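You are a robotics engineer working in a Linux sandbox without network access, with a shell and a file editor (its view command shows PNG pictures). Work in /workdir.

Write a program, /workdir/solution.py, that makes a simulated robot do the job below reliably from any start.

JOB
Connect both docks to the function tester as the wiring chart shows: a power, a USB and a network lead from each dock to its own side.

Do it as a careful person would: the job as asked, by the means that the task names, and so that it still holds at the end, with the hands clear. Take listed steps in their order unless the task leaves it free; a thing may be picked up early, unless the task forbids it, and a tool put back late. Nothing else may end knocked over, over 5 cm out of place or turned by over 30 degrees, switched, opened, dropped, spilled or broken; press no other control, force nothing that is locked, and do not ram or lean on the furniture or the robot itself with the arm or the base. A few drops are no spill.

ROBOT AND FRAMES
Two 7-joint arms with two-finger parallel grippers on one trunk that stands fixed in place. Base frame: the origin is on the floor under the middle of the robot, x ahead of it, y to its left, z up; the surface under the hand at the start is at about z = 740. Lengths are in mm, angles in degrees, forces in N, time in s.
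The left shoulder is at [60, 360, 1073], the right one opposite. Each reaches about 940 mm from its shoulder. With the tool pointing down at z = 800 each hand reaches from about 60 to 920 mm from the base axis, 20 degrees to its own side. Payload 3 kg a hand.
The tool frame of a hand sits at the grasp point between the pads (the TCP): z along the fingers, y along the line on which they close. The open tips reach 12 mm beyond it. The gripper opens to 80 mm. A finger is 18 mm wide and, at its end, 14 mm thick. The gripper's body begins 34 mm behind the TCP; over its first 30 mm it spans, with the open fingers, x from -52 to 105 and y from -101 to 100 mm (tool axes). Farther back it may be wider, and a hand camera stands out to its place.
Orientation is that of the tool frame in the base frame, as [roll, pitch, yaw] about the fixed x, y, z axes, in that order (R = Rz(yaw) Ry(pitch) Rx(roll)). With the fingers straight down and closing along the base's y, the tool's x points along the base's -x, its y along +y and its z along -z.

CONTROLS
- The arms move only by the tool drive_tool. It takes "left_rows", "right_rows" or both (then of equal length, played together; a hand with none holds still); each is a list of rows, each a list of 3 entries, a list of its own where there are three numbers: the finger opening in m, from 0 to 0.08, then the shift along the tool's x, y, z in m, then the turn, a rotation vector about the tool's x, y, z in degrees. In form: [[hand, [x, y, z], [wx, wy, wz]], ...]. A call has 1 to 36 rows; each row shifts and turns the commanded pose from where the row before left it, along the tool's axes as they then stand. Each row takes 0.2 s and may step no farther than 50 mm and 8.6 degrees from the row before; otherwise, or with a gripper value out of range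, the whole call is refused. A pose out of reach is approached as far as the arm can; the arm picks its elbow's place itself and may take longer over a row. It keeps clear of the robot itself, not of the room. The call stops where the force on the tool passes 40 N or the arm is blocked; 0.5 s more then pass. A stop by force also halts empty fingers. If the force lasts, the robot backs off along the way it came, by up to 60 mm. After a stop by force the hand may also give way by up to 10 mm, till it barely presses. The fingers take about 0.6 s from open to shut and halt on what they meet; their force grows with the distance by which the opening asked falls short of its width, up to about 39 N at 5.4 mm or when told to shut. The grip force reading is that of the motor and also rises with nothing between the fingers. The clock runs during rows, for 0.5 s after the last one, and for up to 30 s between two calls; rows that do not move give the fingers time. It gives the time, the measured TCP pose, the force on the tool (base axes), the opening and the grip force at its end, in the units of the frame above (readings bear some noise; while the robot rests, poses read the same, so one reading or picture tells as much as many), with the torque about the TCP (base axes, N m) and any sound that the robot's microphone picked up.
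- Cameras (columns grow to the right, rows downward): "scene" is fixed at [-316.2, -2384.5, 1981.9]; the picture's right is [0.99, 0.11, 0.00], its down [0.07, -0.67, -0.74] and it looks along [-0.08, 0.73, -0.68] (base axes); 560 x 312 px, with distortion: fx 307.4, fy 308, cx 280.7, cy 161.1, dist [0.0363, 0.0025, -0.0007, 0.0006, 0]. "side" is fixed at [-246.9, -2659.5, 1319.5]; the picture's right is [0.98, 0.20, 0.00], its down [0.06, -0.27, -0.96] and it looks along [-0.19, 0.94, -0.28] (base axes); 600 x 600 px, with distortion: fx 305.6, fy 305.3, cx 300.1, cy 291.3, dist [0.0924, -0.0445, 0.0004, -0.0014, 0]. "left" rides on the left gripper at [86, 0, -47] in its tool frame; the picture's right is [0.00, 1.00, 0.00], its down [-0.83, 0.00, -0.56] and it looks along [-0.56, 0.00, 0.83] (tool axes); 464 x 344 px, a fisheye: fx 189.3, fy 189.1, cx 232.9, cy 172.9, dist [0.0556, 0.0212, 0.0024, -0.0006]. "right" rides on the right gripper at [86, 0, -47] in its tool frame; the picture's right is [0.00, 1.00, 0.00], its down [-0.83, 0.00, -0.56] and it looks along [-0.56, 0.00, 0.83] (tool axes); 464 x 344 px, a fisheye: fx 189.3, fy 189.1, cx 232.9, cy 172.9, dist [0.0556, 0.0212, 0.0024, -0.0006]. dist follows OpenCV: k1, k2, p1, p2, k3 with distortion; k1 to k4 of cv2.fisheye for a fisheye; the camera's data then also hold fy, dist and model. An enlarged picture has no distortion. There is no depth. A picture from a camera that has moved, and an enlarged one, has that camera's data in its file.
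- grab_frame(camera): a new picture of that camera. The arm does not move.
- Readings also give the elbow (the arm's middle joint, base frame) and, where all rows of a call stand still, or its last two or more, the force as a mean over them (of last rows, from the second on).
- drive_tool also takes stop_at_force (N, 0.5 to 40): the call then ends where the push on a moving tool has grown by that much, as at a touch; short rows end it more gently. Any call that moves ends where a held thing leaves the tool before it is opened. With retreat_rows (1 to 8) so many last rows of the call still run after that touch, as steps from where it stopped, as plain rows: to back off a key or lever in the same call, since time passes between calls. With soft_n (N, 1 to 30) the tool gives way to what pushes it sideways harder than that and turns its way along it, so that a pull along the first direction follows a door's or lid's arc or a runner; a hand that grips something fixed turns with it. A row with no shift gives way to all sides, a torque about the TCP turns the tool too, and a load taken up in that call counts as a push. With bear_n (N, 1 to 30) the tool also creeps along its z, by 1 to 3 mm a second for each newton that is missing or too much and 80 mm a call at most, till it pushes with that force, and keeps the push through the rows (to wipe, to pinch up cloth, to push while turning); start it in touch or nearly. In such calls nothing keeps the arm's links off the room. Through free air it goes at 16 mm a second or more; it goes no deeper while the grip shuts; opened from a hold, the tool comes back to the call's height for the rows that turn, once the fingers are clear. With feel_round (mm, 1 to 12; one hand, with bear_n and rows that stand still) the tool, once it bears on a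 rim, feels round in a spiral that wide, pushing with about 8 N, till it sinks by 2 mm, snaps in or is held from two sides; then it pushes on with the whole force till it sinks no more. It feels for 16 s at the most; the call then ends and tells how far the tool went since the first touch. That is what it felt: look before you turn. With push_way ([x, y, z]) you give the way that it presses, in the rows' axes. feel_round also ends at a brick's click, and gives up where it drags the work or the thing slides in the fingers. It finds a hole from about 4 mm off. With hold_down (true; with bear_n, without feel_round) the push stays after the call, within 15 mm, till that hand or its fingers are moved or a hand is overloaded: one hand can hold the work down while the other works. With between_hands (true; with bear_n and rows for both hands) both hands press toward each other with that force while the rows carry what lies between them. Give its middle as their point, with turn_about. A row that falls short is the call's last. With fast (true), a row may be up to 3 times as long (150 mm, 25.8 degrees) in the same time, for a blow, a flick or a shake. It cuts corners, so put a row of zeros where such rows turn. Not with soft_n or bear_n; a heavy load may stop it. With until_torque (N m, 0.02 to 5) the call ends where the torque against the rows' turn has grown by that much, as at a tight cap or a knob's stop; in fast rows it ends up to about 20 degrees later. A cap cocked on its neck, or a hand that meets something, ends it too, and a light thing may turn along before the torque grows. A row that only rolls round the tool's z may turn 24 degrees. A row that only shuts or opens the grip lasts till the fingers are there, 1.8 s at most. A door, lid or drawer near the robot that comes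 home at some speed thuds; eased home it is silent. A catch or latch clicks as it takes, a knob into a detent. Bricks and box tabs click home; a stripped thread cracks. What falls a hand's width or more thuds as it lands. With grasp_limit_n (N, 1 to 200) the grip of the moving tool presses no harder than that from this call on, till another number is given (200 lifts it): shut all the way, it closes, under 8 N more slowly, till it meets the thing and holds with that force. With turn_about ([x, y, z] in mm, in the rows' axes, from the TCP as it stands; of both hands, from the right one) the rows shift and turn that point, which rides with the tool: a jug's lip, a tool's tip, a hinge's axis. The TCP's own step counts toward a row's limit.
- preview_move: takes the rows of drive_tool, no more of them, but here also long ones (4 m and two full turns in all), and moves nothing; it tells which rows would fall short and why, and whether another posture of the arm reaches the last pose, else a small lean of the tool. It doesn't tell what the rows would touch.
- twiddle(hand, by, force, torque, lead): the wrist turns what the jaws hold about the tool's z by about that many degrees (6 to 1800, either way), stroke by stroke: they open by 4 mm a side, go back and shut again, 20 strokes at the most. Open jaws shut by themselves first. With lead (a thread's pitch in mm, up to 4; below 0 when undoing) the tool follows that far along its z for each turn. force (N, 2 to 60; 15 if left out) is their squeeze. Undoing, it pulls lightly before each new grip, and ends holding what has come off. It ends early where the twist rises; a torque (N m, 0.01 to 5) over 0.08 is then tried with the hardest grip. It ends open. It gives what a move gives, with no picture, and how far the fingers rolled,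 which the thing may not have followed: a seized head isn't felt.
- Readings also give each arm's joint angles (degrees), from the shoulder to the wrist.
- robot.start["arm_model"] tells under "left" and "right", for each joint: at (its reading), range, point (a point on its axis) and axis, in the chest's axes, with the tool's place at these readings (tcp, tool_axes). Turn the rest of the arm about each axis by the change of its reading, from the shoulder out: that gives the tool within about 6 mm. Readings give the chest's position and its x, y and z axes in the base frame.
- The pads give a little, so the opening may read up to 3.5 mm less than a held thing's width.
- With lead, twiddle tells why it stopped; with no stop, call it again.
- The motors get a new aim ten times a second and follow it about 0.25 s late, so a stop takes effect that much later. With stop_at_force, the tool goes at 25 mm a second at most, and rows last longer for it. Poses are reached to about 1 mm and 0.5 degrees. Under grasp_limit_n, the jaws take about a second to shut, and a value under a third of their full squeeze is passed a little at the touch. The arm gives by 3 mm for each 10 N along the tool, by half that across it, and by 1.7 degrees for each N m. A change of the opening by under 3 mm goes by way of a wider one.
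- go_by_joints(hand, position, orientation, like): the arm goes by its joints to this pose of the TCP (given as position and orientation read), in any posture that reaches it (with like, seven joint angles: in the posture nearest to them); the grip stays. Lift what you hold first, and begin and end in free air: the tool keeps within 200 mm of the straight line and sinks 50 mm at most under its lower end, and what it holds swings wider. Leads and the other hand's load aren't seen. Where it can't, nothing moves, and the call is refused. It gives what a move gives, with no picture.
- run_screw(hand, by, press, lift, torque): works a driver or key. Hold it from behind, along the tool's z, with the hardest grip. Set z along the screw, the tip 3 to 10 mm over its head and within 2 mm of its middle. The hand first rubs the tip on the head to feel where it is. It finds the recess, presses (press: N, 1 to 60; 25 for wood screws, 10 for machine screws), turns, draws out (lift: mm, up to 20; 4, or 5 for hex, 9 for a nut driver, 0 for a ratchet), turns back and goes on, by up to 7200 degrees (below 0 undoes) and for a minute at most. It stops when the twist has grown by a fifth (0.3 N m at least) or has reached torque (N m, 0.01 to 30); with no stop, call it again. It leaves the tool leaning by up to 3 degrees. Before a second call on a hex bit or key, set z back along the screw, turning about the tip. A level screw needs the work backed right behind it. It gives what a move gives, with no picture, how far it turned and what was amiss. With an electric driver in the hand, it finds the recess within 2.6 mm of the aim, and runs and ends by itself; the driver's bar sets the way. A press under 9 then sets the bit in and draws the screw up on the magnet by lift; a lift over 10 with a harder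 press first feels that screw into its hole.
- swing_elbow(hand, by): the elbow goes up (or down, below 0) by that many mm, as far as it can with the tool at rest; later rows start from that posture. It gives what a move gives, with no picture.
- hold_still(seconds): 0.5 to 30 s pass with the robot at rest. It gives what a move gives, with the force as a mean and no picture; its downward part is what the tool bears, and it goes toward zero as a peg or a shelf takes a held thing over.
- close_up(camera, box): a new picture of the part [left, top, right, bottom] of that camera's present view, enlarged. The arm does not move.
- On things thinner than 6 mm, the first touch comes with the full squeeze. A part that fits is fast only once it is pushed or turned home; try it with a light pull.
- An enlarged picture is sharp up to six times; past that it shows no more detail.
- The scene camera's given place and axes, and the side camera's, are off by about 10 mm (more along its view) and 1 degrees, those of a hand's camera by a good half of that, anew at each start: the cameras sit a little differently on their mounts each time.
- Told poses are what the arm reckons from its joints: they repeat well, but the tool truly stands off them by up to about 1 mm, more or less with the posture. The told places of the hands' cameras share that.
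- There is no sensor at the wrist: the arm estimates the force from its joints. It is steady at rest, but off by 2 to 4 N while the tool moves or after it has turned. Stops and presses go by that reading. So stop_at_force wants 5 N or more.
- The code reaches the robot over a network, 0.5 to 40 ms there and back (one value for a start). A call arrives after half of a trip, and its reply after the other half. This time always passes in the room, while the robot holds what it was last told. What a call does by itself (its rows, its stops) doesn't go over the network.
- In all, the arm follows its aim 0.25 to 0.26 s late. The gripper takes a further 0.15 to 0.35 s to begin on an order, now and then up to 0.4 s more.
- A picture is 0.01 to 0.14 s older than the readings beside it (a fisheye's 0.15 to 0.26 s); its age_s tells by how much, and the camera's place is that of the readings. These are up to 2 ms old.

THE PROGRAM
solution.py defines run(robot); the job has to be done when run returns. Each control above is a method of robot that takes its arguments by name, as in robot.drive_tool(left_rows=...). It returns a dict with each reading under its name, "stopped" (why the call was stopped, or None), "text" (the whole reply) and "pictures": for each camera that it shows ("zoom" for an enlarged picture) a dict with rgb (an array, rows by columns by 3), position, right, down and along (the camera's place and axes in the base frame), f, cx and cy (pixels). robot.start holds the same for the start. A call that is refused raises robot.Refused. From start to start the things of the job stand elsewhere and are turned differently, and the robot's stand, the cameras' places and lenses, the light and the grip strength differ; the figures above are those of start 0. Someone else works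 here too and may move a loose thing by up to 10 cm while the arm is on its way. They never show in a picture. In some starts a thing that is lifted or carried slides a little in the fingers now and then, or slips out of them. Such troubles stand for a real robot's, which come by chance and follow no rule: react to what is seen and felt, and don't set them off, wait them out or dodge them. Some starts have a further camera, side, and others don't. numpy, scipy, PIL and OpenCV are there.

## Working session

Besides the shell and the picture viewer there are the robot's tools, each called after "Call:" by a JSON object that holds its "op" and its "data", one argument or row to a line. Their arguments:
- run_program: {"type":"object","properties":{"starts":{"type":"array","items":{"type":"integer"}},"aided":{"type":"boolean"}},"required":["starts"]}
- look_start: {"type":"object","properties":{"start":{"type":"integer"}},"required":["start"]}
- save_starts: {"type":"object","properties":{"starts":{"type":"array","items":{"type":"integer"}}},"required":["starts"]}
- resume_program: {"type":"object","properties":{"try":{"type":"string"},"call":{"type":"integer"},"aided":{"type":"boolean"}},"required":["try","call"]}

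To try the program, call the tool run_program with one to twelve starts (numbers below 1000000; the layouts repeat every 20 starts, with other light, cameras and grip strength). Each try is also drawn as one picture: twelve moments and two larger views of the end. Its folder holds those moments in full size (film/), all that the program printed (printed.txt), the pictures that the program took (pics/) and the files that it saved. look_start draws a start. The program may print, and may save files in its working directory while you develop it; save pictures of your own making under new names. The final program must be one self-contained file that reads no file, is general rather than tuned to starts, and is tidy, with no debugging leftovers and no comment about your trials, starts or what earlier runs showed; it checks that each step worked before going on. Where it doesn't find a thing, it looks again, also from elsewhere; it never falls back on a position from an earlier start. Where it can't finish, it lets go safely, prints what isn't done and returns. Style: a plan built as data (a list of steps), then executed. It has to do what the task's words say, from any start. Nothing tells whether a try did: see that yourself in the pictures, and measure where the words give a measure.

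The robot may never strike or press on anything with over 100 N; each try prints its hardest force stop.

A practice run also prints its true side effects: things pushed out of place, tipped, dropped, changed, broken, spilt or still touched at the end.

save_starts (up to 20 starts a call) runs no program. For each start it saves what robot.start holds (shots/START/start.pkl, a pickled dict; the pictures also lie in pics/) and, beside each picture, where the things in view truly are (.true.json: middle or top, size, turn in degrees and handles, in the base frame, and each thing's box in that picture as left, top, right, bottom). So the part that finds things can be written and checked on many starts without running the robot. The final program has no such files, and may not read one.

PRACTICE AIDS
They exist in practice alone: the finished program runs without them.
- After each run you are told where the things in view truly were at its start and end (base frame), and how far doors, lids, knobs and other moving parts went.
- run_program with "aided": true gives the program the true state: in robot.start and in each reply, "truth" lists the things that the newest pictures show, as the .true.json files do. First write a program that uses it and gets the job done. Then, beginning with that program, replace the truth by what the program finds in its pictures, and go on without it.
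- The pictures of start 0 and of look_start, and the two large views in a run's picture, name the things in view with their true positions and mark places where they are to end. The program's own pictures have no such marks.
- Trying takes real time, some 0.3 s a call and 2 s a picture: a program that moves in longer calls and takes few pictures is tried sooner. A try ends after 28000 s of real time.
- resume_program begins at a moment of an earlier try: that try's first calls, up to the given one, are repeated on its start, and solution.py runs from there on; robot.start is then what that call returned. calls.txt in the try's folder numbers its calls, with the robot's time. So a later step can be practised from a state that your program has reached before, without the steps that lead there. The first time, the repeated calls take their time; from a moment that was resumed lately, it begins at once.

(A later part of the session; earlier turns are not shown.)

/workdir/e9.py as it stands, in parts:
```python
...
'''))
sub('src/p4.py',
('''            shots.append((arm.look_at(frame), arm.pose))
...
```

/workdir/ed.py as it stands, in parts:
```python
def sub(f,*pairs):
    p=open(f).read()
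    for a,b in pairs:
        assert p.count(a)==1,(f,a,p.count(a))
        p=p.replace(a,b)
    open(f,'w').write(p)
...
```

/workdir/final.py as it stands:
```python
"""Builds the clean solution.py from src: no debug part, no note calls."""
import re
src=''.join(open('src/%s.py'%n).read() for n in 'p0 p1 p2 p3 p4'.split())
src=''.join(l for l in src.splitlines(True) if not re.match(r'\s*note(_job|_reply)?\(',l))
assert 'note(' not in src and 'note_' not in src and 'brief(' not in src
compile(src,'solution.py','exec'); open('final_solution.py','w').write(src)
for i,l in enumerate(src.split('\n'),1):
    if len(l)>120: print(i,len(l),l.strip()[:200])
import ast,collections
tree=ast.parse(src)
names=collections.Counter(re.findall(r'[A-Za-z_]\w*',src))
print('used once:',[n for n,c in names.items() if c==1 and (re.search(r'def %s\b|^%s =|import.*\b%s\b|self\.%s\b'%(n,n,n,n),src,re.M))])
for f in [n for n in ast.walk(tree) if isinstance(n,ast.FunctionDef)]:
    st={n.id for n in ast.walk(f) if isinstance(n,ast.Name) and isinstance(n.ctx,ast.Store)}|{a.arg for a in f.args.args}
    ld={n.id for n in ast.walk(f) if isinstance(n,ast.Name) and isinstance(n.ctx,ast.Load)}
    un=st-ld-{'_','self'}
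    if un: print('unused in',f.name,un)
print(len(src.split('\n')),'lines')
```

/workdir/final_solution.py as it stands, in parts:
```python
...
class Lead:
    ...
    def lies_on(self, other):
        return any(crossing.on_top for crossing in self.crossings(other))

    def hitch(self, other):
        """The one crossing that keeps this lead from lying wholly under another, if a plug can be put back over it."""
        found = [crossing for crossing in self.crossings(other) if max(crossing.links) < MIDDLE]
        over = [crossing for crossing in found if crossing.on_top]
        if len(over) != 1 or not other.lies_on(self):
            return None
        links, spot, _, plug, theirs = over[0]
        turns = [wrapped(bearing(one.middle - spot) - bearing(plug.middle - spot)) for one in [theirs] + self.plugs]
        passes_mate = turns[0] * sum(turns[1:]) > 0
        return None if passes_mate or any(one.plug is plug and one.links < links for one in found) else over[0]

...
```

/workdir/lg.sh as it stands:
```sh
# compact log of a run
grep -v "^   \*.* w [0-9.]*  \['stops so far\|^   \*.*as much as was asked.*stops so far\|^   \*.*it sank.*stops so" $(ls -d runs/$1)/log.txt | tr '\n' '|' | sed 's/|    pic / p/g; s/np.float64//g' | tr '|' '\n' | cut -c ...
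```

```bash
cd /workdir; sed -n 860,1230p final_solution.py
```

```text
        mat_z = np.mean([arm.panel.mat_z for arm in self.arms.values()])
        return Pose(np.array([*spot[:2], mat_z + abs(rotation[2]) @ (9, 0, 12) + 0.7]), rotation)

    def lower(self, arm, spot, thickness):
        """Lets the fingertips down to a thing on the mat, or to just above whatever they meet."""
        goal = self.down_at(spot, arm.aim.rotation).position + 0.8 * (thickness > 2 * CABLE) * UP
        heights = (*np.arange(14.5, 2, -1.5), 1.6, 1, 0.5, 0, 0)
        last_bit = [Pose(goal + height * UP, arm.aim.rotation) for height in heights]
        if arm.slide(goal + 16 * UP, step=5, stop_at_force=9) or arm.drive(last_bit, stop_at_force=6):
            arm.slide(np.array([*spot[:2], arm.pose.position[2] + 0.7]), rest=1)

    def let_go(self, arm):
        """Lays down whatever the hand holds and lifts the hand clear of the leads."""
        if not all(arm.panel for arm in self.arms.values()):
            return
        x, y, z = arm.panel.local(arm.pose.position)
        if arm.is_loaded() and z > TIP + 8 - SOCKET_HEIGHT:
            if x > -60 and abs(y) < 320:
                arm.slide(arm.panel.point(-60, y, z), step=5, stop_at_force=15)
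            self.lower(arm, arm.aim.position, arm.width)
        if arm.opening == 0:
            arm.grip(arm.width + 8 if arm.is_loaded() else 20.0)
            arm.slide(arm.aim.position + 16 * UP, step=5, stop_at_force=20)
            wide = [opening for opening in (46.0, 38.0) if self.room(arm, arm.aim, opening) > 2]
            arm.grip(max(wide + [30.0]))  # a plug that swings round may wedge itself between the fingers
        rise = arm.panel.mat_z + 100 - arm.aim.position[2]
        if rise > 0:
            arm.slide(arm.aim.position + rise * UP, step=8, stop_at_force=20)

    # ------------------------------------------------------------ looking

    def survey(self, arm, _):
        """Finds the sockets and measures how the arm's camera sits."""
        rough = self.panel or self.search_panel(arm)
        arm.chain.elbow_room = rough.origin[1] + WALL - 135 if arm.side > 0 else 520.0
        views = []
        for y, half, distance, yaw, elevation, tilt, roll in SURVEY_VIEWS:
            middle = rough.point(0, arm.side * y)
            pose = aimed(middle, distance, rough.yaw + arm.side * yaw, elevation, tilt, arm.side * roll)
            if arm.reaches(pose):
                arm.travel(pose)
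                arm.settle()
                views.append(arm.look_at(middle + corners([0], 2 * half, 40) @ rough.axes.T))
        arm.mount, arm.panel = calibrate(views, rough, arm.side)
        self.panel = arm.panel
        arm.grip(30.0)

    def search_panel(self, arm):
        for x, y, z, tilt in ((420, 60, 960, 18), (460, 150, 980, 15), (400, 0, 1020, 12)):
            arm.travel(Pose(np.array([x, arm.side * y, z], float), tool_axes(0, tilt)))
            arm.settle()
            try:
                return locate_panel(arm.look())
            except Trouble:
                continue
        raise Trouble("the sockets were not found")

    def overviews(self, arm, lookouts):
        """Yields a chart of what is in sight from one lookout after the other."""
        for x, y, height in lookouts:
            spot = arm.panel.point(x, arm.side * y, height)
            middle = arm.panel.point(x + 60, arm.side * y, -SOCKET_HEIGHT)
            view = self.look_from(arm, [aimed(spot, 0, arm.panel.yaw, 90, tilt) for tilt in (-8, -16)],
                                  middle + corners((-150, 150), 300, 0) @ arm.panel.axes.T)
            if view:
                yield Chart(arm.panel, view, middle, 220)

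    def loose_plugs(self, chart):
        return [plug for kind in KINDS.values() for plug in chart.plugs(kind, [
            chart.panel.point(x, y) for y, other in self.seated().items() if other is kind for x in (-10, -30)])]

    def take_stock(self, arm, _):
        """Notes where the plugs lie on the arm's half of the mat."""
        if arm.panel is None:
            raise Trouble("the sockets have not been measured")
        for _, chart in zip(range(3), self.overviews(arm, LOOKOUTS)):
            self.sightings = merged(self.sightings + [plug for plug in self.loose_plugs(chart) if plug.score > 0.95])

    def share_out(self):
        """Pairs the sighted plugs into leads and gives each side those nearer to it."""
        for kind in KINDS.values():
            plugs = [plug for plug in self.sightings if plug.kind is kind][:4]
            groups = min(([list(order[:2]), list(order[2:])] for order in permutations(plugs)),
                         key=lambda groups: sum(pair_misfit(*group) for group in groups if len(group) == 2))
            groups = [group for group in groups if group]
            for lead in [lead for lead in self.leads if lead.kind is kind]:
                outward = [lead.side * self.panel.local(group[0].middle)[1] for group in groups]
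                mine = groups[np.argmax(outward)] if len(groups) == 2 or sum(outward) > 0 else []
                lead.plugs = (mine + [plug._replace(score=0.0, course=()) for plug in mine]
                              + [lead.unseen_plug(self.panel, y) for y in lead.sockets])[:2]

    def ranked(self, lead):
        """The places of a lead's loose plugs in the panel's frame; it sorts them from right to left."""
        lead.plugs.sort(key=lambda plug: self.panel.local(plug.middle)[1])
        return self.panel.local(np.array([plug.middle for plug in lead.plugs]))

    def look_round(self, arm, lead):
        """Looks over the mat till a lead's loose plugs are in sight and notes their places; returns a chart of them."""
        x, y, _ = self.panel.local(lead.front())
        slots = [(other, index) for other in self.leads for index in range(len(other.plugs))]
        known, seen, charts = [other.plugs[index] for other, index in slots], [], []
        lookout = (np.clip(x - 90, -200, -110), np.clip(arm.side * y, 0, 320), 290)
        for chart in self.overviews(arm, (lookout,) + LOOKOUTS):
            charts.append(chart)
            seen = merged(seen + self.loose_plugs(chart))
            now = matched(known, [500 if other is lead else 130 for other, _ in slots], seen)
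            for (other, index), old, new in zip(slots, known, now):
                if other is lead:
                    other.plugs[index] = new or old._replace(score=0.0, course=())
                elif new and new.score > SURE:
                    other.plugs[index] = new
            if all(plug.score > SURE for plug in lead.plugs):
                break
        if not charts or not any(plug.score for plug in lead.plugs):
            raise Trouble("no loose plug of the %s was found" % lead)
        x, y, _ = self.panel.local(lead.front())
        return min(charts, key=lambda chart: np.hypot(chart.x.mean() - x + 40, chart.y.mean() - y))

    def arm_for(self, lead):
        """A lead's own arm, or the other one where it lies far on the other side."""
        return self.take("left" if self.panel.local(lead.front())[1] + 100 * lead.side > 0 else "right")

    def look_for(self, lead):
        return self.look_round(self.arm_for(lead), lead)

    def examine(self, arm, lead, index):
        """Takes a close look at a plug from above; returns a chart of what lies round it."""
        plug = lead.plugs[index]
        middle = plug.middle - 30 * heading(plug.yaw)
        poses = [aimed(plug.middle, 225, arm.panel.yaw + arm.side * yaw, elevation, tilt) for yaw, elevation, tilt
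                 in ((0, 82, -15), (0, 72, -5), (0, 88, -25), (0, 65, 5), (35, 65, 5), (60, 62, 12))]
        view = self.look_from(arm, poses, middle + corners((-80, 80), 160, 0))
        if view is None:
            raise Trouble("the plug lies out of reach")
        chart = Chart(arm.panel, view, middle, 110)
        alike = [other for other in self.loose_plugs(chart) if other.kind is plug.kind]
        same = min((other for other in alike if apart(plug, other) < 20),
                   key=lambda other: apart(plug, other) - 30 * other.score, default=None)
        if same is None:
            raise Trouble("the plug is no longer where it was")
        fitted = fit_plug(chart, same, [other for other in alike if other is not same and other.score > 0.95])
        lead.plugs[index] = fitted
        return chart

    # ------------------------------------------------------------ picking up and laying down

    def hindrances(self, chart, plug, links):
        """Maps of what a finger lands on at what cost, and of the cables other than a plug's own links."""
        cables = chart.cables * ~chart.covered_by(plug, 2.0)
        under = 6 * cables + 60 * chart.covered_by(plug, 0.0)
        for other in self.loose_plugs(chart):
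            if other.score > 1 and apart(plug, other) > 8:
                under += 60 * chart.covered_by(other, 1.0)
        reach = np.where(chart.tints[plug.kind.name] < chart.cables, 3.5, 6.0)
        for link in links:
            cables[np.linalg.norm((chart.points - link.point)[..., :2], axis=-1) < reach] *= link.shown < HIDDEN
        for y, kind in self.seated().items():  # near its socket a cable hangs in the air; a finger would unplug it
            hanging = chart.tints[kind.name] * cables * (np.hypot(chart.x + 30, chart.y - y) < 55)
            under += 200 * cv2.dilate(np.float32(hanging > 0.6), np.ones((5, 5)))
        return under, cables

    def holds_for_moving(self, lead, plug):
        """Where a plug can be held to move it over the mat, on its body or its cable: cost, spot, yaw and thickness."""
        misses = sum(1.5 for old in lead.failed if old.thickness != CABLE)
        holds = [(misses + extra, plug.middle - HOLD_BACK * heading(plug.yaw), plug.yaw + 180 * extra,
                  plug.kind.body[1]) for extra in (0, 1)]
        on_top = all(link.shown > HIDDEN for link in plug.course[:22])
        for number, (point, yaw, _) in list(enumerate(plug.course))[2:22:2]:
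            in_arc = any(arc.covers(self.panel, Plug(plug.kind, point, yaw, 0)) > 0 for arc in self.connected())
            if on_top or not in_arc:
                holds.append((2 + number / 8 + in_arc, point, yaw, CABLE))
        return holds

    def best_grasp(self, arm, lead, chart, plug, for_plugging):
        """The reachable grasp with the least in the way of the fingers, or None."""
        under, foreign = self.hindrances(chart, plug, plug.course[:24])
        if for_plugging:
            holds = [(extra / 2, plug.middle - (HOLD_BACK + extra) * heading(plug.yaw), plug.yaw, plug.kind.body[1])
                     for extra in (0, 3)]
            swings, tilts = range(-24, 25, 8), (TILT,)
        else:
            holds, swings, tilts = self.holds_for_moving(lead, plug), range(-60, 61, 12), (0, 20, -12, -24)
        grasps = []
        for (cost, spot, yaw, thickness), swing, slack in product(holds, swings, (12, 8, 4.5)):
            opening = slack + (thickness + 18 * np.sin(np.radians(abs(swing)))) / np.cos(np.radians(swing))
            gap, weight = (1, 80) if thickness == CABLE else (thickness / 2 + 2, 60 if self.seated() else 20)
            flat = np.linalg.norm(spot - plug.middle) > 40  # fingers that land on another cable miss this one
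            cost += (abs(swing) / 16 + (12 - slack) / 15
                     + chart.beside(under, spot, yaw + swing, opening / 2, opening / 2 + 16) * (1 + 2 * flat)
                     + chart.beside(foreign, spot, yaw + swing, gap, opening / 2) * weight)
            for tilt in tilts if opening < 75 else ():
                pose = self.down_at(spot, tool_axes(yaw + swing, tilt))
                extra = abs(tilt - tilts[0]) / 20 + lead.misses(pose, opening)
                grasps.append(Grasp(cost + extra, pose, opening, thickness))
        for grasp in sorted(grasps, key=lambda grasp: grasp.cost):
            above = shifted(grasp.pose, 55 * UP)
            if grasp.cost > (4 if for_plugging else 7 + lead.handled / 2):
                break
            if (self.room(arm, grasp.pose, grasp.opening) > 2.5
                    and self.is_clear(arm, [grasp.pose, above], grasp.opening, 2.5)
                    and self.is_clear(arm, [above, shifted(above, 80 * UP)], grasp.opening, 5)
                    and arm.reaches(grasp.pose, above)):
                return grasp
        return None

    def seize(self, arm, lead, grasp):
        lead.failed.append(grasp)
        arm.grip(grasp.opening)
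        self.fly(arm, shifted(grasp.pose, 55 * UP))
        self.lower(arm, grasp.pose.position, grasp.thickness)
        arm.grip(0.0)
        if not arm.holds(grasp.thickness):
            raise Trouble("the fingers shut to %.1f mm instead of %.0f mm" % (arm.width, grasp.thickness))

    def pick_up(self, arm, lead, index, grasp):
        self.seize(arm, lead, grasp)
        plug = lead.plugs[index]
        swing = wrapped(2 * (tool_yaw(grasp.pose.rotation) - plug.yaw)) / 2  # the shutting jaws have turned it
        middle = grasp.pose.position + turn("z", swing) @ (plug.middle - grasp.pose.position)
        lead.plugs[index] = plug._replace(middle=middle, yaw=plug.yaw + swing)

    def carry(self, arm, goal):
        """Lifts what the hand holds and takes it to a pose, by a way that keeps the hand off the devices."""
        start = arm.aim
        for rise, retreat in ((55, 0), (85, 0), (55, 40), (85, 60), (130, 0), (130, 80)):
            lifted = shifted(start, max(self.down_at(*start).position[2] + rise - start.position[2], 0) * UP)
            turned = Pose(lifted.position - retreat * arm.panel.inward, goal.rotation)
            over = shifted(goal, (lifted.position[2] - goal.position[2]) * UP)
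            way = [lifted] + [turned] * (retreat > 0) + [over] * (rise > 100) + [goal]
            if self.is_clear(arm, way, arm.width, 9) and arm.reaches(*way):
                break
        else:
            raise Trouble("there is no clear way to carry the plug")
        if arm.slide(lifted.position, step=5, stop_at_force=10) and arm.is_loaded():
            raise Trouble("the lead is caught")
        if arm.is_loaded():
            arm.travel(*way[1:])
        if not arm.is_loaded():
            raise Trouble("the lead slipped from the fingers")

    def is_handy(self, arm, middle):
        """Tells whether a plug that lies there and points at the panel can be picked up for plugging in."""
        spot = middle - 10 * arm.panel.inward
        poses = (self.down_at(spot, tool_axes(arm.panel.yaw + swing, TILT)) for swing in (0, 8))
        return any(self.room(arm, pose, 30) > 4 and arm.reaches(pose) for pose in poses)

    def places_near(self, arm, lead, index, wish):
        """Yields open places where a plug can be picked up for plugging in, those nearest to a wished place first."""
        plug = lead.plugs[index]
        askew = wrapped(plug.yaw - self.panel.yaw)
        x, y = map(np.ravel, np.meshgrid(wish[0] + np.arange(-120, 121, 8), wish[1] + np.arange(-96, 97, 8)))
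        grid = Plug(plug.kind, self.panel.point(x, y, plug.middle[2] - self.panel.origin[2]),
                    plug.yaw - np.clip(askew, -80, 80), plug.score)
        costs = np.hypot(x - wish[0], y - wish[1]) / 20
        costs += sum(np.maximum(0, arc.covers(self.panel, grid) + 10) / 5 for arc in self.connected())
        costs += sum(crowding(grid, one) / 20 for other in self.leads for one in other.plugs if one is not plug)
        anchor = outline(plug)[:MIDDLE - 6][-1]  # a cable that is pushed toward it kinks
        pushed = np.linalg.norm(plug.middle - anchor) - np.linalg.norm(grid.middle - anchor, axis=1)
        costs += np.maximum(0, pushed - 15) / 20
        allowed = (x > -215) & (x < -45)
        if len(lead.plugs) == 2:
            own, mate = self.panel.local(np.array([plug.middle, lead.plugs[1 - index].middle]))[:, 1]
            allowed &= (y - mate) * np.sign(own - mate) > 25
        for socket in set(lead.sockets) - set(lead.empty):
            allowed &= (np.hypot(x + 30, y - socket) < 250) & ((y - socket) * np.sign(lead.empty[0] - socket) > -20)
        for middle in grid.middle[allowed][np.argsort(costs[allowed])]:
            if self.is_handy(arm, middle):
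                yield grid._replace(middle=middle)

    def lay_down(self, arm, lead, index, grasp, places):
        """Lays a held plug down at the first of the places that the hand can get to."""
        plug = lead.plugs[index]
        for place in places:
            spin = turn("z", place.yaw - plug.yaw)
            goal = Pose(place.middle + spin @ (grasp.pose.position - plug.middle), spin @ grasp.pose.rotation)
            above = shifted(goal, 55 * UP)
            on_bench = arm.panel.local(goal.position)[0] > EDGE + 10
            if on_bench and self.room(arm, goal, 30) > 4 and arm.reaches(goal, above):
                self.carry(arm, above)
                lead.plugs[index] = place
                return self.let_go(arm)
        raise Trouble("there is no open place for the plug")

    def move_plug(self, arm, lead, choices):
        """Moves a plug over the mat, by its body or else by its cable; choices are (index, chart, places)."""
        grasps = [(self.best_grasp(arm, lead, chart, lead.plugs[index], False), index, places)
                  for index, chart, places in choices]
        grasp, index, places = min(grasps, key=lambda choice: choice[0].cost if choice[0] else np.inf)
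        if grasp is None:
            raise Trouble("the %s cannot be gripped safely" % lead)
        x, y, _ = arm.panel.local(lead.plugs[index].middle)
        self.pick_up(arm, lead, index, grasp)
        if grasp.thickness == CABLE and x > -60 and abs(y) < 280:  # out from under the sockets
            arm.slide(arm.aim.position - 25 * arm.panel.inward + 8 * UP, step=5, stop_at_force=8)
        self.lay_down(arm, lead, index, grasp, places)
        lead.failed.clear()

    # ------------------------------------------------------------ sorting the leads out

    def berth_near(self, lead, x, y, arcs):
        """The nearest lane, further ahead or out, where plugs are handy and not under the given leads' arcs."""
        def plugs(lane):
            return [lead.unseen_plug(self.panel, lane.y + half, lane.x + error)
                    for half in (-38, 38) for error in (-8, 8)]

        for ahead in range(x, -44, 5):
            lane = Lane(ahead, lead.side * y)
            while any(arc.covers(self.panel, plug) > 0 for arc in arcs for plug in plugs(lane)):
                lane = Lane(ahead, lane.y + 5 * lead.side)
            if all(self.is_handy(self.arms[lead.hand], plug.middle) for plug in plugs(lane)[::2]):
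                break
        return lane

    def allot_berths(self):
        """Gives each side's leads three lanes side by side, and orders the leads for connecting.

        The middle one is connected first; no lead's arc then covers the plugs of another.
        """
        order = []
        for hand in ("right", "left"):
            inner, between, outer = sorted((lead for lead in self.leads if lead.hand == hand),
                                           key=lambda lead: lead.side * self.panel.local(lead.front())[1])
            for lead, x, y, arcs in ((between, -100, 154, []), (outer, -100, 254, [between]), (inner, -155, 54, [])):
                lead.berth = self.berth_near(lead, x, y, arcs)
                order.append(lead)
        self.leads = order

    def is_laid_out(self, lead):
        """Tells whether a lead lies straight in its berth, clear of the arcs of those that are connected earlier."""
        self.ranked(lead)
        arcs, slack = self.leads[:self.leads.index(lead)], min(lead.handled, 2)
        for plug, side in zip(lead.plugs, (-1, 1)):
            outward = side * (self.panel.local(outline(plug)[:24])[:, 1] - lead.berth.y)
            if (outward.min() < 0 or outward.max() > 52 + 8 * slack or abs(wrapped(plug.yaw - self.panel.yaw)) > 32
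                    or any(arc.covers(self.panel, plug) > 3 + 3 * slack for arc in arcs)
                    or not self.is_handy(self.arms[lead.hand], plug.middle)):
                return False
        return apart(*lead.plugs) > 30 and lead.is_seen() and not lead.stands_upright()

    def is_covered(self, lead):
        return any(other.lies_on(lead) for other in self.leads if other is not lead)

    def next_lead(self):
        """Which lead to move now and the lanes for it, best first; None when all are in their berths.

        A lead on top goes first, and waits in a spare lane if others are in its berth.
        """
        astray, moves = [lead for lead in self.leads if lead.handled < 6 and not self.is_laid_out(lead)], []
        for lead in self.leads:
            others = [other for other in self.leads if other is not lead]
            waiting = [other for other in astray if other is not lead]
            in_the_way = any(lead.lies_on(other) or lead.blocks(self.panel, other.berth) for other in waiting)
            if lead.handled >= 6 or not (in_the_way or lead in astray):
                continue
            taken = lead not in astray or any(other.blocks(self.panel, lead.berth) for other in others)
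            spares = [lane for lane in SPARE_LANES if not any(other.blocks(self.panel, lane) for other in others)
                      and all(abs(lane.y - other.berth.y) > 84 for other in waiting)]
            lanes = sorted([(8 * taken, lead.berth)] + [
                (6 - 4 * in_the_way + abs(lane.y - lead.berth.y) / 500 + abs(lane.x + 50) / 100, lane)
                for lane in spares])
            effort = 4 * self.is_covered(lead) + lead.handled + (lead.hand != self.active.hand) / 3
            moves.append((effort + lanes[0][0], lead, [lane for _, lane in lanes]))
        return min(moves, key=lambda move: move[0])[1:] if moves else None

    def middle_grips(self, lead, chart):
        """Places near the middle of a cable where it can be gripped alone: cost, link and opening, the best first."""
        twin = next(other for other in self.leads if other.kind is lead.kind and other is not lead)
        grips = []
        for plug in (chart.traced(plug) for plug in lead.plugs if plug.score):
            under, foreign = self.hindrances(chart, plug, plug.course[MIDDLE - 12:])
            for number in range(MIDDLE - 6, min(MIDDLE + 1, len(plug.course) - 3)):
```

```bash
cd /workdir; sed -n 1230,1600p final_solution.py
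```

```text
            for number in range(MIDDLE - 6, min(MIDDLE + 1, len(plug.course) - 3)):
                point, yaw, _ = link = plug.course[number]
                cost, opening = min((6 * chart.beside(under, point, yaw, opening / 2, opening / 2 + 16)
                                     + 80 * chart.beside(foreign, point, yaw, 1, opening / 2)
                                     + (18 - opening) / 10, opening) for opening in (18, 13, 9))
                askew = abs(np.cos(np.radians(yaw - bearing(lead.front() - point))))
                cost += (MIDDLE - number) / 3 + 20 * max(0, askew - 0.75)
                cost += 4 * any(off_course(other, point) < 16 for other in twin.plugs)
                if min(near.shown for near in plug.course[number - 2:number + 3]) > HIDDEN:
                    grips.append((cost, link, opening))
        limit = min(0.5 + 1.5 * lead.handled, 5)
        return sorted((grip for grip in grips if grip[0] < limit), key=lambda grip: grip[0])[:8]

    def ways_up(self, grip, ahead, overhanging):
        """The ways to lift a lead by its middle till it hangs free: over its plugs, or else dragging them.

        Where a plug may hang over the bench's edge, the hand goes out beyond it, or that plug would catch there.
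        """
        beyond = EDGE - self.panel.local(grip.position)[0]
        if overhanging and beyond > -70:
            ways = [[(beyond - out) * self.panel.inward + height * UP for height in (HANG, ALOFT)] for out in (60, 35)]
        else:
            arc = [(1 - np.cos(angle), 200 * np.sin(angle)) for angle in np.radians((15, 40, 65))] + [(1.0, ALOFT)]
            ways = [[reach * share * ahead + height * UP for share, height in arc] for reach in (1.0, 0.3)]
        return [[shifted(grip, shift) for shift in way] for way in ways]

    def lifts(self, lead, grips, front, overhanging=False):
        """Yields the lifts that an arm can do with the given grips, the best first."""
        found = []
        for (cost, link, opening), arm, tilt, half_turn in product(grips, self.arms.values(), LEANS, (0, 180)):
            grip = self.down_at(link.point, tool_axes(link.yaw + half_turn, tilt))
            ahead = (front - grip.position) * (1, 1, 0)
            rotation = turn("z", self.panel.yaw - bearing(ahead)) @ grip.rotation
            cost += abs(tilt) / 50 + 0.7 * (arm.hand != lead.hand) + lead.misses(grip, opening)
            found += [Lift(Grasp(cost + 10 * rank, grip, opening, CABLE), arm, way, rotation)
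                      for rank, way in enumerate(self.ways_up(grip, ahead, overhanging))]
        for lift in sorted(found, key=lambda lift: lift.grasp.cost):
            if self.is_open(lift.arm, [lift.grasp.pose] + lift.way):
                yield lift

    def is_open(self, arm, way):
        """Tells whether a hand that holds a cable can go a way up from the mat."""
        return arm.reaches(*way) and self.is_clear(arm, way, 18, 8)

    def way_down(self, lift, lane):
        """The poses that lay a hanging lead down taut in a lane, or None where the arm cannot do that."""
        end = self.down_at(self.panel.point(lane.x - LEG, lane.y), lift.rotation)
        drag = 40 if abs(lane.y) > 320 else np.clip(-55 - lane.x, 10, 40)
        way = [shifted(end, (HANG + drag) * self.panel.inward + ALOFT * UP)]
        way += [shifted(end, HANG * np.cos(angle) * UP + (HANG * (1 - np.sin(angle)) + drag * (1 - angle / 1.5))
                        * self.panel.inward) for angle in np.radians((0, 17, 34, 51, 68, 84))]
        return way if self.is_open(lift.arm, way[::-1]) else None

    def is_usable(self, lead, lane):
        """Tells whether a lane is a lead's berth, or whether the lead could be fetched from there to its berth."""
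        y = lane.y + 10 * np.sign(lane.y)
        middle = Link(self.panel.point(lane.x - LEG - 5, y), self.panel.yaw + 90, 1.0)
        lifts = self.lifts(lead, [(0.0, middle, 18)], self.panel.point(lane.x, y))
        return lane == lead.berth or any(self.way_down(lift, lead.berth) for lift in lifts if lift.grasp.cost < 10)

    def seek_lane(self, lead, lift, lanes):
        """Takes a hanging lead from lane to lane till one is free; returns it, or else the first, and the way down."""
        arm, charts = lift.arm, []
        for lane in lanes:
            way = not any(chart.is_taken(lane, lead.kind) for chart in charts) and self.way_down(lift, lane)
            if way and self.is_usable(lead, lane):
                middle = arm.panel.point(lane.x - 70, lane.y, -SOCKET_HEIGHT)
                arm.travel(way[0])
                arm.settle()
                charts.append(Chart(arm.panel, arm.look_at(middle + corners((-120, 120), 240, 0)), middle, 160))
                if not charts[-1].is_taken(lane, lead.kind):
                    return lane, way
        return lanes[0], self.way_down(lift, lanes[0])

    def draw_forward(self, arm, lead, lane):
        """Pulls a lead by its plugs ahead and toward a lane, so that its middle comes to lie free on the mat."""
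        places = self.ranked(lead)
        x, y, _ = places.mean(0)
        aside = np.clip(lane.y - y, -50, 50) * (abs(lane.y - y) < 120)
        for index in np.argsort(places[:, 0] - places[:, 1] * aside / 50):
            wish = (np.clip(x + 45, -85, -50), y + aside + (index - 0.5) * SPAN)
            if np.linalg.norm(self.ranked(lead)[index, :2] - wish) > 15 and lead.plugs[index].score:
                chart = self.examine(arm, lead, index)
                self.move_plug(arm, lead, [(index, chart, self.places_near(arm, lead, index, wish))])
                self.look_round(arm, lead)

    def unhook(self, lead, hitch):
        """Parts two leads that are twisted round each other: it puts a plug back over the other cable."""
        lead.handled += 1
        own, theirs = (plug.middle - hitch.spot for plug in (hitch.plug, hitch.other))
        beyond = np.degrees(23 / max(min(np.linalg.norm(own), np.linalg.norm(theirs)), 30))
        yaw = bearing(theirs) + beyond * np.sign(wrapped(bearing(theirs) - bearing(own)))
        places = [hitch.plug._replace(middle=hitch.spot + share * np.linalg.norm(own) * heading(yaw), yaw=yaw)
                  for share in (0.97, 0.88, 0.78)]
        arm, index = self.arm_for(lead), int(lead.plugs[1] is hitch.plug)
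        self.move_plug(arm, lead, [(index, self.examine(arm, lead, index), places)])

    def topple(self, lead):
        """Pushes an upright bend over, toward the plug of its upper half, which looks the thicker."""
        lower, upper = sorted(lead.plugs, key=lambda plug: np.median([link.shown for link in plug.course[8:20]]))
        spot = lower.course[22].point
        across = heading(bearing(lead.front() - spot) + 90)
        across *= np.sign(across @ (upper.middle - lower.middle))
        for hand, yaw, tilt in product(sorted(SIDES, key=lambda hand: hand != lead.hand), (0, 45, -45, 90, -90), LEANS):
            rotation = tool_axes(self.panel.yaw + yaw, tilt)
            start, end = (shifted(self.down_at(spot + way * across, rotation), 7 * UP) for way in (-36, 40))
            if self.is_open(self.arms[hand], [shifted(start, 70 * UP), start, end]):
                arm = self.take(hand)
                arm.grip(4.0)
                self.fly(arm, shifted(start, 70 * UP))
                if not arm.slide(start.position, step=5, stop_at_force=8):
                    arm.slide(end.position, step=5, stop_at_force=8)
                self.let_go(arm)
                return self.look_for(lead)
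        raise Trouble("the bend of the %s is out of reach" % lead)

    def lay_out(self, lead, lanes):
        """Moves a lead into one of the lanes, or at least nearer to being lifted."""
        lead.handled += 1
        chart = self.look_for(lead)
        if lead.stands_upright():
            chart = self.topple(lead)
        lifts = list(islice(self.lifts(lead, self.middle_grips(lead, chart), lead.front(), not lead.is_seen()), 24))
        lane, lift = next(((lane, lift) for lane in lanes[:16] if lifts and self.is_usable(lead, lane)
                           for lift in lifts if self.way_down(lift, lane)), (None, None))
        if lift is None:
            return self.draw_forward(self.active, lead, lanes[0])
        arm = self.take(lift.arm.hand)
        self.seize(arm, lead, lift.grasp)
        if arm.slide(lift.way[0].position, step=5, stop_at_force=10):
            raise Trouble("the lead is caught" if arm.is_loaded() else "the lead slipped from the fingers")
        arm.travel(*lift.way[1:])
        lane, way = self.seek_lane(lead, lift, lanes[lanes.index(lane):])
        arm.travel(*way)
        if not arm.is_loaded():
            raise Trouble("the lead slipped from the fingers")
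        lead.plugs = [lead.unseen_plug(self.panel, lane.y + half, lane.x) for half in (-SPAN / 2, SPAN / 2)]
        lead.failed.clear()
        self.let_go(arm)
        self.look_for(lead)

    def sort_out(self, *_):
        """Lays every lead out in its berth, and takes stock anew after whatever may have dragged other leads along."""
        while True:
            if not self.sightings:
                for hand in sorted(SIDES, key=lambda hand: hand != self.active.hand):
                    self.take_stock(self.take(hand), None)
                self.share_out()
            hitches = [(lead, lead.hitch(other)) for lead, other in permutations(self.leads, 2) if lead.handled < 2]
            hitches = [(lead, hitch) for lead, hitch in hitches if hitch]
            move = self.next_lead()
            known, self.sightings = self.sightings, []
            if hitches:
                self.unhook(*hitches[0])
                continue
            if move is None:
                return
            covered = self.is_covered(move[0])
            self.lay_out(*move)
            if not covered:
                self.sightings = known

    # ------------------------------------------------------------ plugging in

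    def home_pose(self, arm, kind, socket, height, pitch=0.0):
        """Where the hand is when a plug is seated that it holds with this height of the tip and this pitch."""
        tip = np.array([HOLD_BACK + kind.body[0] / 2 + kind.nose[0], 0.0, height])
        offset = arm.panel.axes @ turn("y", pitch) @ tip
        return Pose(arm.panel.point(kind.nose[0], socket) - offset, tool_axes(arm.panel.yaw, TILT - pitch))

    def line_up(self, arm, kind, socket, height):
        """Brings the held plug before its socket, measures how it sits in the fingers and returns the home pose."""
        home, inward, shots = self.home_pose(arm, kind, socket, height), arm.panel.inward, []
        for back, rise in ((45, 27), (24, 14), (15, 0)):
            pose = shifted(home, rise * UP - (kind.nose[0] + back) * inward)
            if not shots:
                self.carry(arm, pose)
            elif arm.slide(pose.position, step=5, rest=1, stop_at_force=12):
                raise Trouble("the way to the socket is blocked")
            frame = arm.pose.position + (corners((-12, 20), 26, 30) + (height - 2) * UP) @ held_frame(arm.pose).T
            view = arm.look_at(frame)
            shots.append((view, arm.pose_in(view)))
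        if not arm.holds(kind.body[1]):
            raise Trouble("the plug has slipped in the fingers")
        height, pitch = measure_held(shots, kind, height) or (height, 0.0)
        for left_over in (2.0, 4.0, 6.0):
            home = self.home_pose(arm, kind, socket, height, pitch - np.clip(pitch, -left_over, left_over))
            if abs(pitch) < 12 and clearance(arm.panel, FIXTURES, home, kind.body[1]) > 1:
                return home
        raise Trouble("the plug sits askew in the fingers")

    def push_home(self, arm, kind, home):
        """Pushes the held plug into the socket, feeling for it if need be; tells whether it snapped in."""
        inward, snaps = arm.panel.inward, arm.snaps
        arm.slide(home.position - (kind.nose[0] + 5) * inward, home.rotation, step=3, rest=1, stop_at_force=10)
        arm.slide(home.position + 4 * inward, step=0.8, rest=1, stop_at_force=12)
        if arm.snaps == snaps:
            arm.bear(inward, 13, feel_round=4)
        if arm.snaps > snaps or (home.position - arm.pose.position) @ inward < kind.nose[0] - 3:
            arm.bear(inward, 17)
        return arm.snaps > snaps

    def release(self, arm, kind):
        """Takes the push off a seated plug, opens and lifts the hand away."""
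        arm.slide(arm.pose.position - 0.3 * arm.panel.inward, rest=1)
        arm.grip(kind.body[1] + 5)
        arm.slide(arm.aim.position + 55 * UP - 12 * arm.panel.inward, step=8)

    def insert(self, arm, kind, socket):
        height = kind.body[2] / 2 - min(arm.pose.position[2] - arm.panel.mat_z, TIP + 6)
        for _ in range(2):
            if self.push_home(arm, kind, self.line_up(arm, kind, socket, height)):
                return
            arm.slide(arm.pose.position - 22 * arm.panel.inward, step=3)
        raise Trouble("the plug did not snap in")

    def next_moves(self, lead):
        """Which plug may go into which socket now, best first; a plug that passed its mate would kink the cable."""
        places, sockets = self.ranked(lead)[:, 1], sorted(lead.empty)
        if len(sockets) == 1:
            return [(0, sockets[0])]
        passing = (sockets[0] - places[1], places[0] - sockets[1])
        indices = sorted((index for index in (0, 1) if lead.plugs[index].score), key=passing.__getitem__)
        return [(index, sockets[index]) for index in indices if index == indices[0] or passing[index] < -30]

    def plug_in(self, arm, lead):
        """Plugs one end of a lead in, or moves it to where it can be picked up for that."""
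        kind, awkward = lead.kind, []
        for index, socket in self.next_moves(lead):
            chart = self.examine(arm, lead, index)
            plug = lead.plugs[index]
            x, y, _ = self.panel.local(plug.middle)
            places = self.places_near(arm, lead, index, (np.clip(x, -170, -115), y + np.clip(socket - y, -30, 30)))
            tries = sum(np.linalg.norm(old.pose.position - plug.middle) < 30 for old in lead.failed)
            grasp = self.best_grasp(arm, lead, chart, plug, True) if tries < 2 else None
            if grasp:
                break
            awkward.append((index, chart, places))
        else:
            return self.move_plug(arm, lead, awkward)
        self.pick_up(arm, lead, index, grasp)
        try:
            self.insert(arm, kind, socket)
        except Trouble:
            if arm.is_loaded():
                self.lay_down(arm, lead, index, grasp, places)
            raise
        lead.empty.remove(socket)
        lead.plugs.pop(index)
        lead.failed.clear()
        self.release(arm, kind)

    def connect(self, arm, lead):
        """Plugs both ends of a lead in; before that it moves any lead away that has strayed under its arc."""
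        while lead.empty:
            lead.handled += 1
            if lead.handled > 28:
                raise Trouble("no way was found to plug it in")
            self.look_round(arm, lead)
            strays = [other for other in self.leads if other is not lead and len(other.empty) == 2
                      and any(lead.covers(self.panel, plug) > 9 for plug in other.plugs)]
            strays = [other for other in strays if other.handled < 8]
            strays += [lead] * ((lead.stands_upright() or not lead.is_seen()) and lead.handled < 9)
            if strays and len(lead.empty) == 2:
                self.lay_out(strays[0], [strays[0].berth])
            else:
                self.plug_in(arm, lead)
            self.take(lead.hand)

    # ------------------------------------------------------------ checking

    def reseat(self, arm, kind, socket, gap):
        """Grips a plug in its socket and pushes it home; tells whether there was one."""
        hold = shifted(self.home_pose(arm, kind, socket, kind.body[2] / 2 - TIP - 1), -gap * arm.panel.inward)
        arm.grip(kind.body[1] + 6)
        self.fly(arm, shifted(hold, 45 * UP - 10 * arm.panel.inward))
        arm.slide(hold.position, step=3, rest=1, stop_at_force=8)
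        arm.grip(0.0)
        there = arm.holds(kind.body[1])
        if there:
            arm.slide(hold.position + (gap + 3) * arm.panel.inward, step=0.8, rest=1, stop_at_force=12)
            arm.bear(arm.panel.inward, 17)
        self.release(arm, kind)
        return there

    def inspect(self, arm, _):
        """Looks at every plug of one side from above, and puts right what has come loose."""
        leads, gaps = [lead for lead in self.leads if lead.hand == arm.hand], {}
        for y in KINDS["USB"].sockets:
            middle = arm.panel.point(-8, arm.side * y)
            view = self.look_from(arm, [aimed(middle, 205, arm.panel.yaw, elevation, tilt) for elevation, tilt
                                        in ((90, -12), (90, 0), (86, 4), (84, 8))],
                                  middle + corners((-80, 10), 110, 0) @ arm.panel.axes.T)
            if view is None:
                raise Trouble("the sockets cannot be seen from above")
            gaps.update({socket: seating_gap(view, arm.panel, kind, socket)
                         for socket, kind in self.seated().items() if abs(socket - arm.side * y) < 40})
        loose = [socket for socket, gap in gaps.items() if gap is None or gap > 0.8]
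        if not loose and not any(lead.empty for lead in leads):
            return
        for lead in leads:
            for socket in set(loose) & set(lead.sockets):
                if not self.reseat(arm, lead.kind, socket, min(gaps[socket] or 0.0, lead.kind.nose[0])):
                    lead.empty.append(socket)
                    lead.plugs.append(lead.unseen_plug(arm.panel, socket))
            self.connect(arm, lead)
        raise Trouble("not every plug was seen in its seat")


# ---------------------------------------------------------------- the plan

def survey_plan():
    return [Step(action, hand, None, 3) for hand in SIDES for action in ("survey", "take_stock")]


def wiring_plan(job):
    plan = [Step("sort_out", job.active.hand, None, 20)]
    for hand in ("right", "left"):
        plan += [Step("connect", hand, lead, 12) for lead in job.leads if lead.hand == hand]
        plan += [Step("inspect", hand, None, 5)]
    return plan + [Step("inspect", "right", None, 5), Step("park", "right", None, 3)]


def execute(job, plan):
    """Carries out the steps, letting go safely after each failed try; returns the steps that never worked."""
    undone = []
    for step in plan:
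        for _ in range(step.tries):
            try:
                getattr(job, step.action)(job.take(step.hand), step.lead)
                break
            except Exception as trouble:  # whatever went wrong, the hand lets go safely
                print("%s %s: %s" % (step.action, step.lead or step.hand, trouble))
            try:
                job.let_go(job.active)
            except Trouble as trouble:
                print("letting go: %s" % trouble)
        else:
            undone.append(step)
    return undone


def run(robot):
    job = Job(robot)
    undone = execute(job, survey_plan())
    if all(arm.panel for arm in job.arms.values()):
        job.share_out()
        job.allot_berths()
        undone = execute(job, wiring_plan(job))
    remarks = ["the %s is not plugged in" % lead for lead in job.leads if lead.empty]
    remarks += ["%s %s" % (step.action, step.hand) for step in undone if step.lead is None]
    print("Not done: " + "; ".join(remarks) if remarks else "All six leads are plugged in.")
```

```bash
cd /workdir; ls runs | tail -30; grep -h -i "hitch\|unhook" runs/034*/printed.txt runs/040*/printed.txt | cut -c1-200 | head -40
```

```text
033_start63
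033_start64
033_start66
033_start68
033_start72
033_start74
033_start77
033_start78
033_start79
034_start114
034_start92
034_start94
034_start96
035_start74
036_start74
037_start74
038_start74
039_start74
040_start112
040_start134
040_start80
040_start81
040_start82
040_start83
040_start84
040_start85
040_start86
040_start87
040_start93
040_start97
```

```bash
cd /workdir; cat lh.sh; ls runs/040_start82; for r in 034_start114 034_start92 034_start94 034_start96 040_start112 040_start134 040_start82 040_start86; do echo == $r; grep -h -i "hitch\|unhook" runs/$r/*.txt | cut -c1-200 | head; done
```

```text
sh lg.sh $1 ${2:-130} | grep -v "held:\|push:\|feel:\|^stock\|^calib\|^berth" | sed 's/ lead//; s/np.int64//g; s/\.0\([],:)]\)/\1/g; s/\[-*[0-9. -]*\] True \[.*\]/ok/; s/Lane(x=\([-0-9]*\), y=\([-0-9.]*\))/<\1,\2>/g; s/ \[-*[0-9]*, -*[0-9]*\] (/ (/; s/ 1\.[34][0-9])/)/g; s/ 0\.9[0-9])/)/g; s/right /r./g; s/left /l./g; s/network/net/; s/power/pow/' | tr '\n' '|' | sed 's/|  grasp:/ G/g; s/|  bear://g; s/|  lay down at/ L/g; s/|  lift [a-zA-Z.]* / lift /g; s/| plug/ plug/g; s/|  move/ move/g; s/ p[0-9]* p[0-9]* p[0-9]* ok/ ok/g' | tr '|' '\n'
calls.txt
film
film.png
log.txt
pics
printed.txt
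solution.py
== 034_start114
unhook right USB lead (np.int64(17), np.int64(21)) (-78,-23 -18° 1.38) (-58,34 12° 1.40) (-85,51 24° 1.38) (-94,47 24° 1.38) (-104,43 24° 1.38)
== 034_start92
unhook right power lead (np.int64(12), np.int64(17)) (-99,-188 12° 1.40) (-71,-220 -12° 1.38) (-106,-238 -23° 1.40) (-113,-235 -23° 1.40) (-121,-231 -23° 1.40)
== 034_start94
unhook right USB lead (np.int64(18), np.int64(21)) (-79,-23 -18° 1.36) (-58,35 12° 1.40) (-85,53 23° 1.36) (-95,49 23° 1.36) (-105,44 23° 1.36)
== 034_start96
unhook left power lead (np.int64(18), np.int64(15)) (-51,52 12° 1.40) (-74,-18 -24° 1.39) (-77,-45 -40° 1.40) (-85,-38 -40° 1.40) (-93,-31 -40° 1.40)
== 040_start112
unhook right power lead (np.int64(12), np.int64(17)) (-99,-188 12° 1.40) (-71,-220 -12° 1.38) (-106,-238 -23° 1.40) (-113,-235 -23° 1.40) (-121,-231 -23° 1.40)
== 040_start134
unhook right USB lead (np.int64(18), np.int64(21)) (-78,-21 -18° 1.33) (-58,37 12° 1.40) (-85,54 23° 1.33) (-94,51 23° 1.33) (-105,46 23° 1.33)
== 040_start82
unhook left power lead (np.int64(-2), np.int64(11)) (-108,94 -18° 1.40) (-23,131 24° 1.32) (-70,84 -11° 1.40) (-72,84 -11° 1.40) (-74,85 -11° 1.40)
unhook left power lead (np.int64(0), np.int64(12)) (-68,82 -18° 1.40) (-21,133 24° 1.39) (-85,110 77° 1.40) (-85,108 77° 1.40) (-86,106 77° 1.40)
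== 040_start86
unhook right network lead (np.int64(6), np.int64(7)) (-99,-243 -30° 1.37) (-92,-186 30° 1.40) (-114,-174 55° 1.37) (-117,-178 55° 1.37) (-120,-182 55° 1.37)
```

```bash
cd /workdir; PYTHONPATH=. python3 - <<'E'
from ed import *
sub('src/p4.py',("""        if len(over) != 1 or not other.lies_on(self):
            return None
""","""        if len(over) != 1 or min(over[0].links) < 4 or not other.lies_on(self):
            return None
"""))
E
tail -c 200 src/p3.py | cat -A | tail -4; head -3 src/p4.py; printf '\n' >> src/p3.py; python3 final.py && cp final_solution.py solution.py; grep -n -B4 "leads on the mat" solution.py
```

```text
crossed = sum(colours.values()).sum(1) * cell > 2$
    tally = np.cumsum(np.where(on_body, cell, -cell * ~crossed))$
    return start + cell * (tally.argmax() + 1) - length if tally.max() > 6 else None$

# ---------------------------------------------------------------- leads on the mat

used once: ['numpy', '__str__']
1583 lines
666-    tally = np.cumsum(np.where(on_body, cell, -cell * ~crossed))
667-    return start + cell * (tally.argmax() + 1) - length if tally.max() > 6 else None
668-
669-
670:# ---------------------------------------------------------------- leads on the mat
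```

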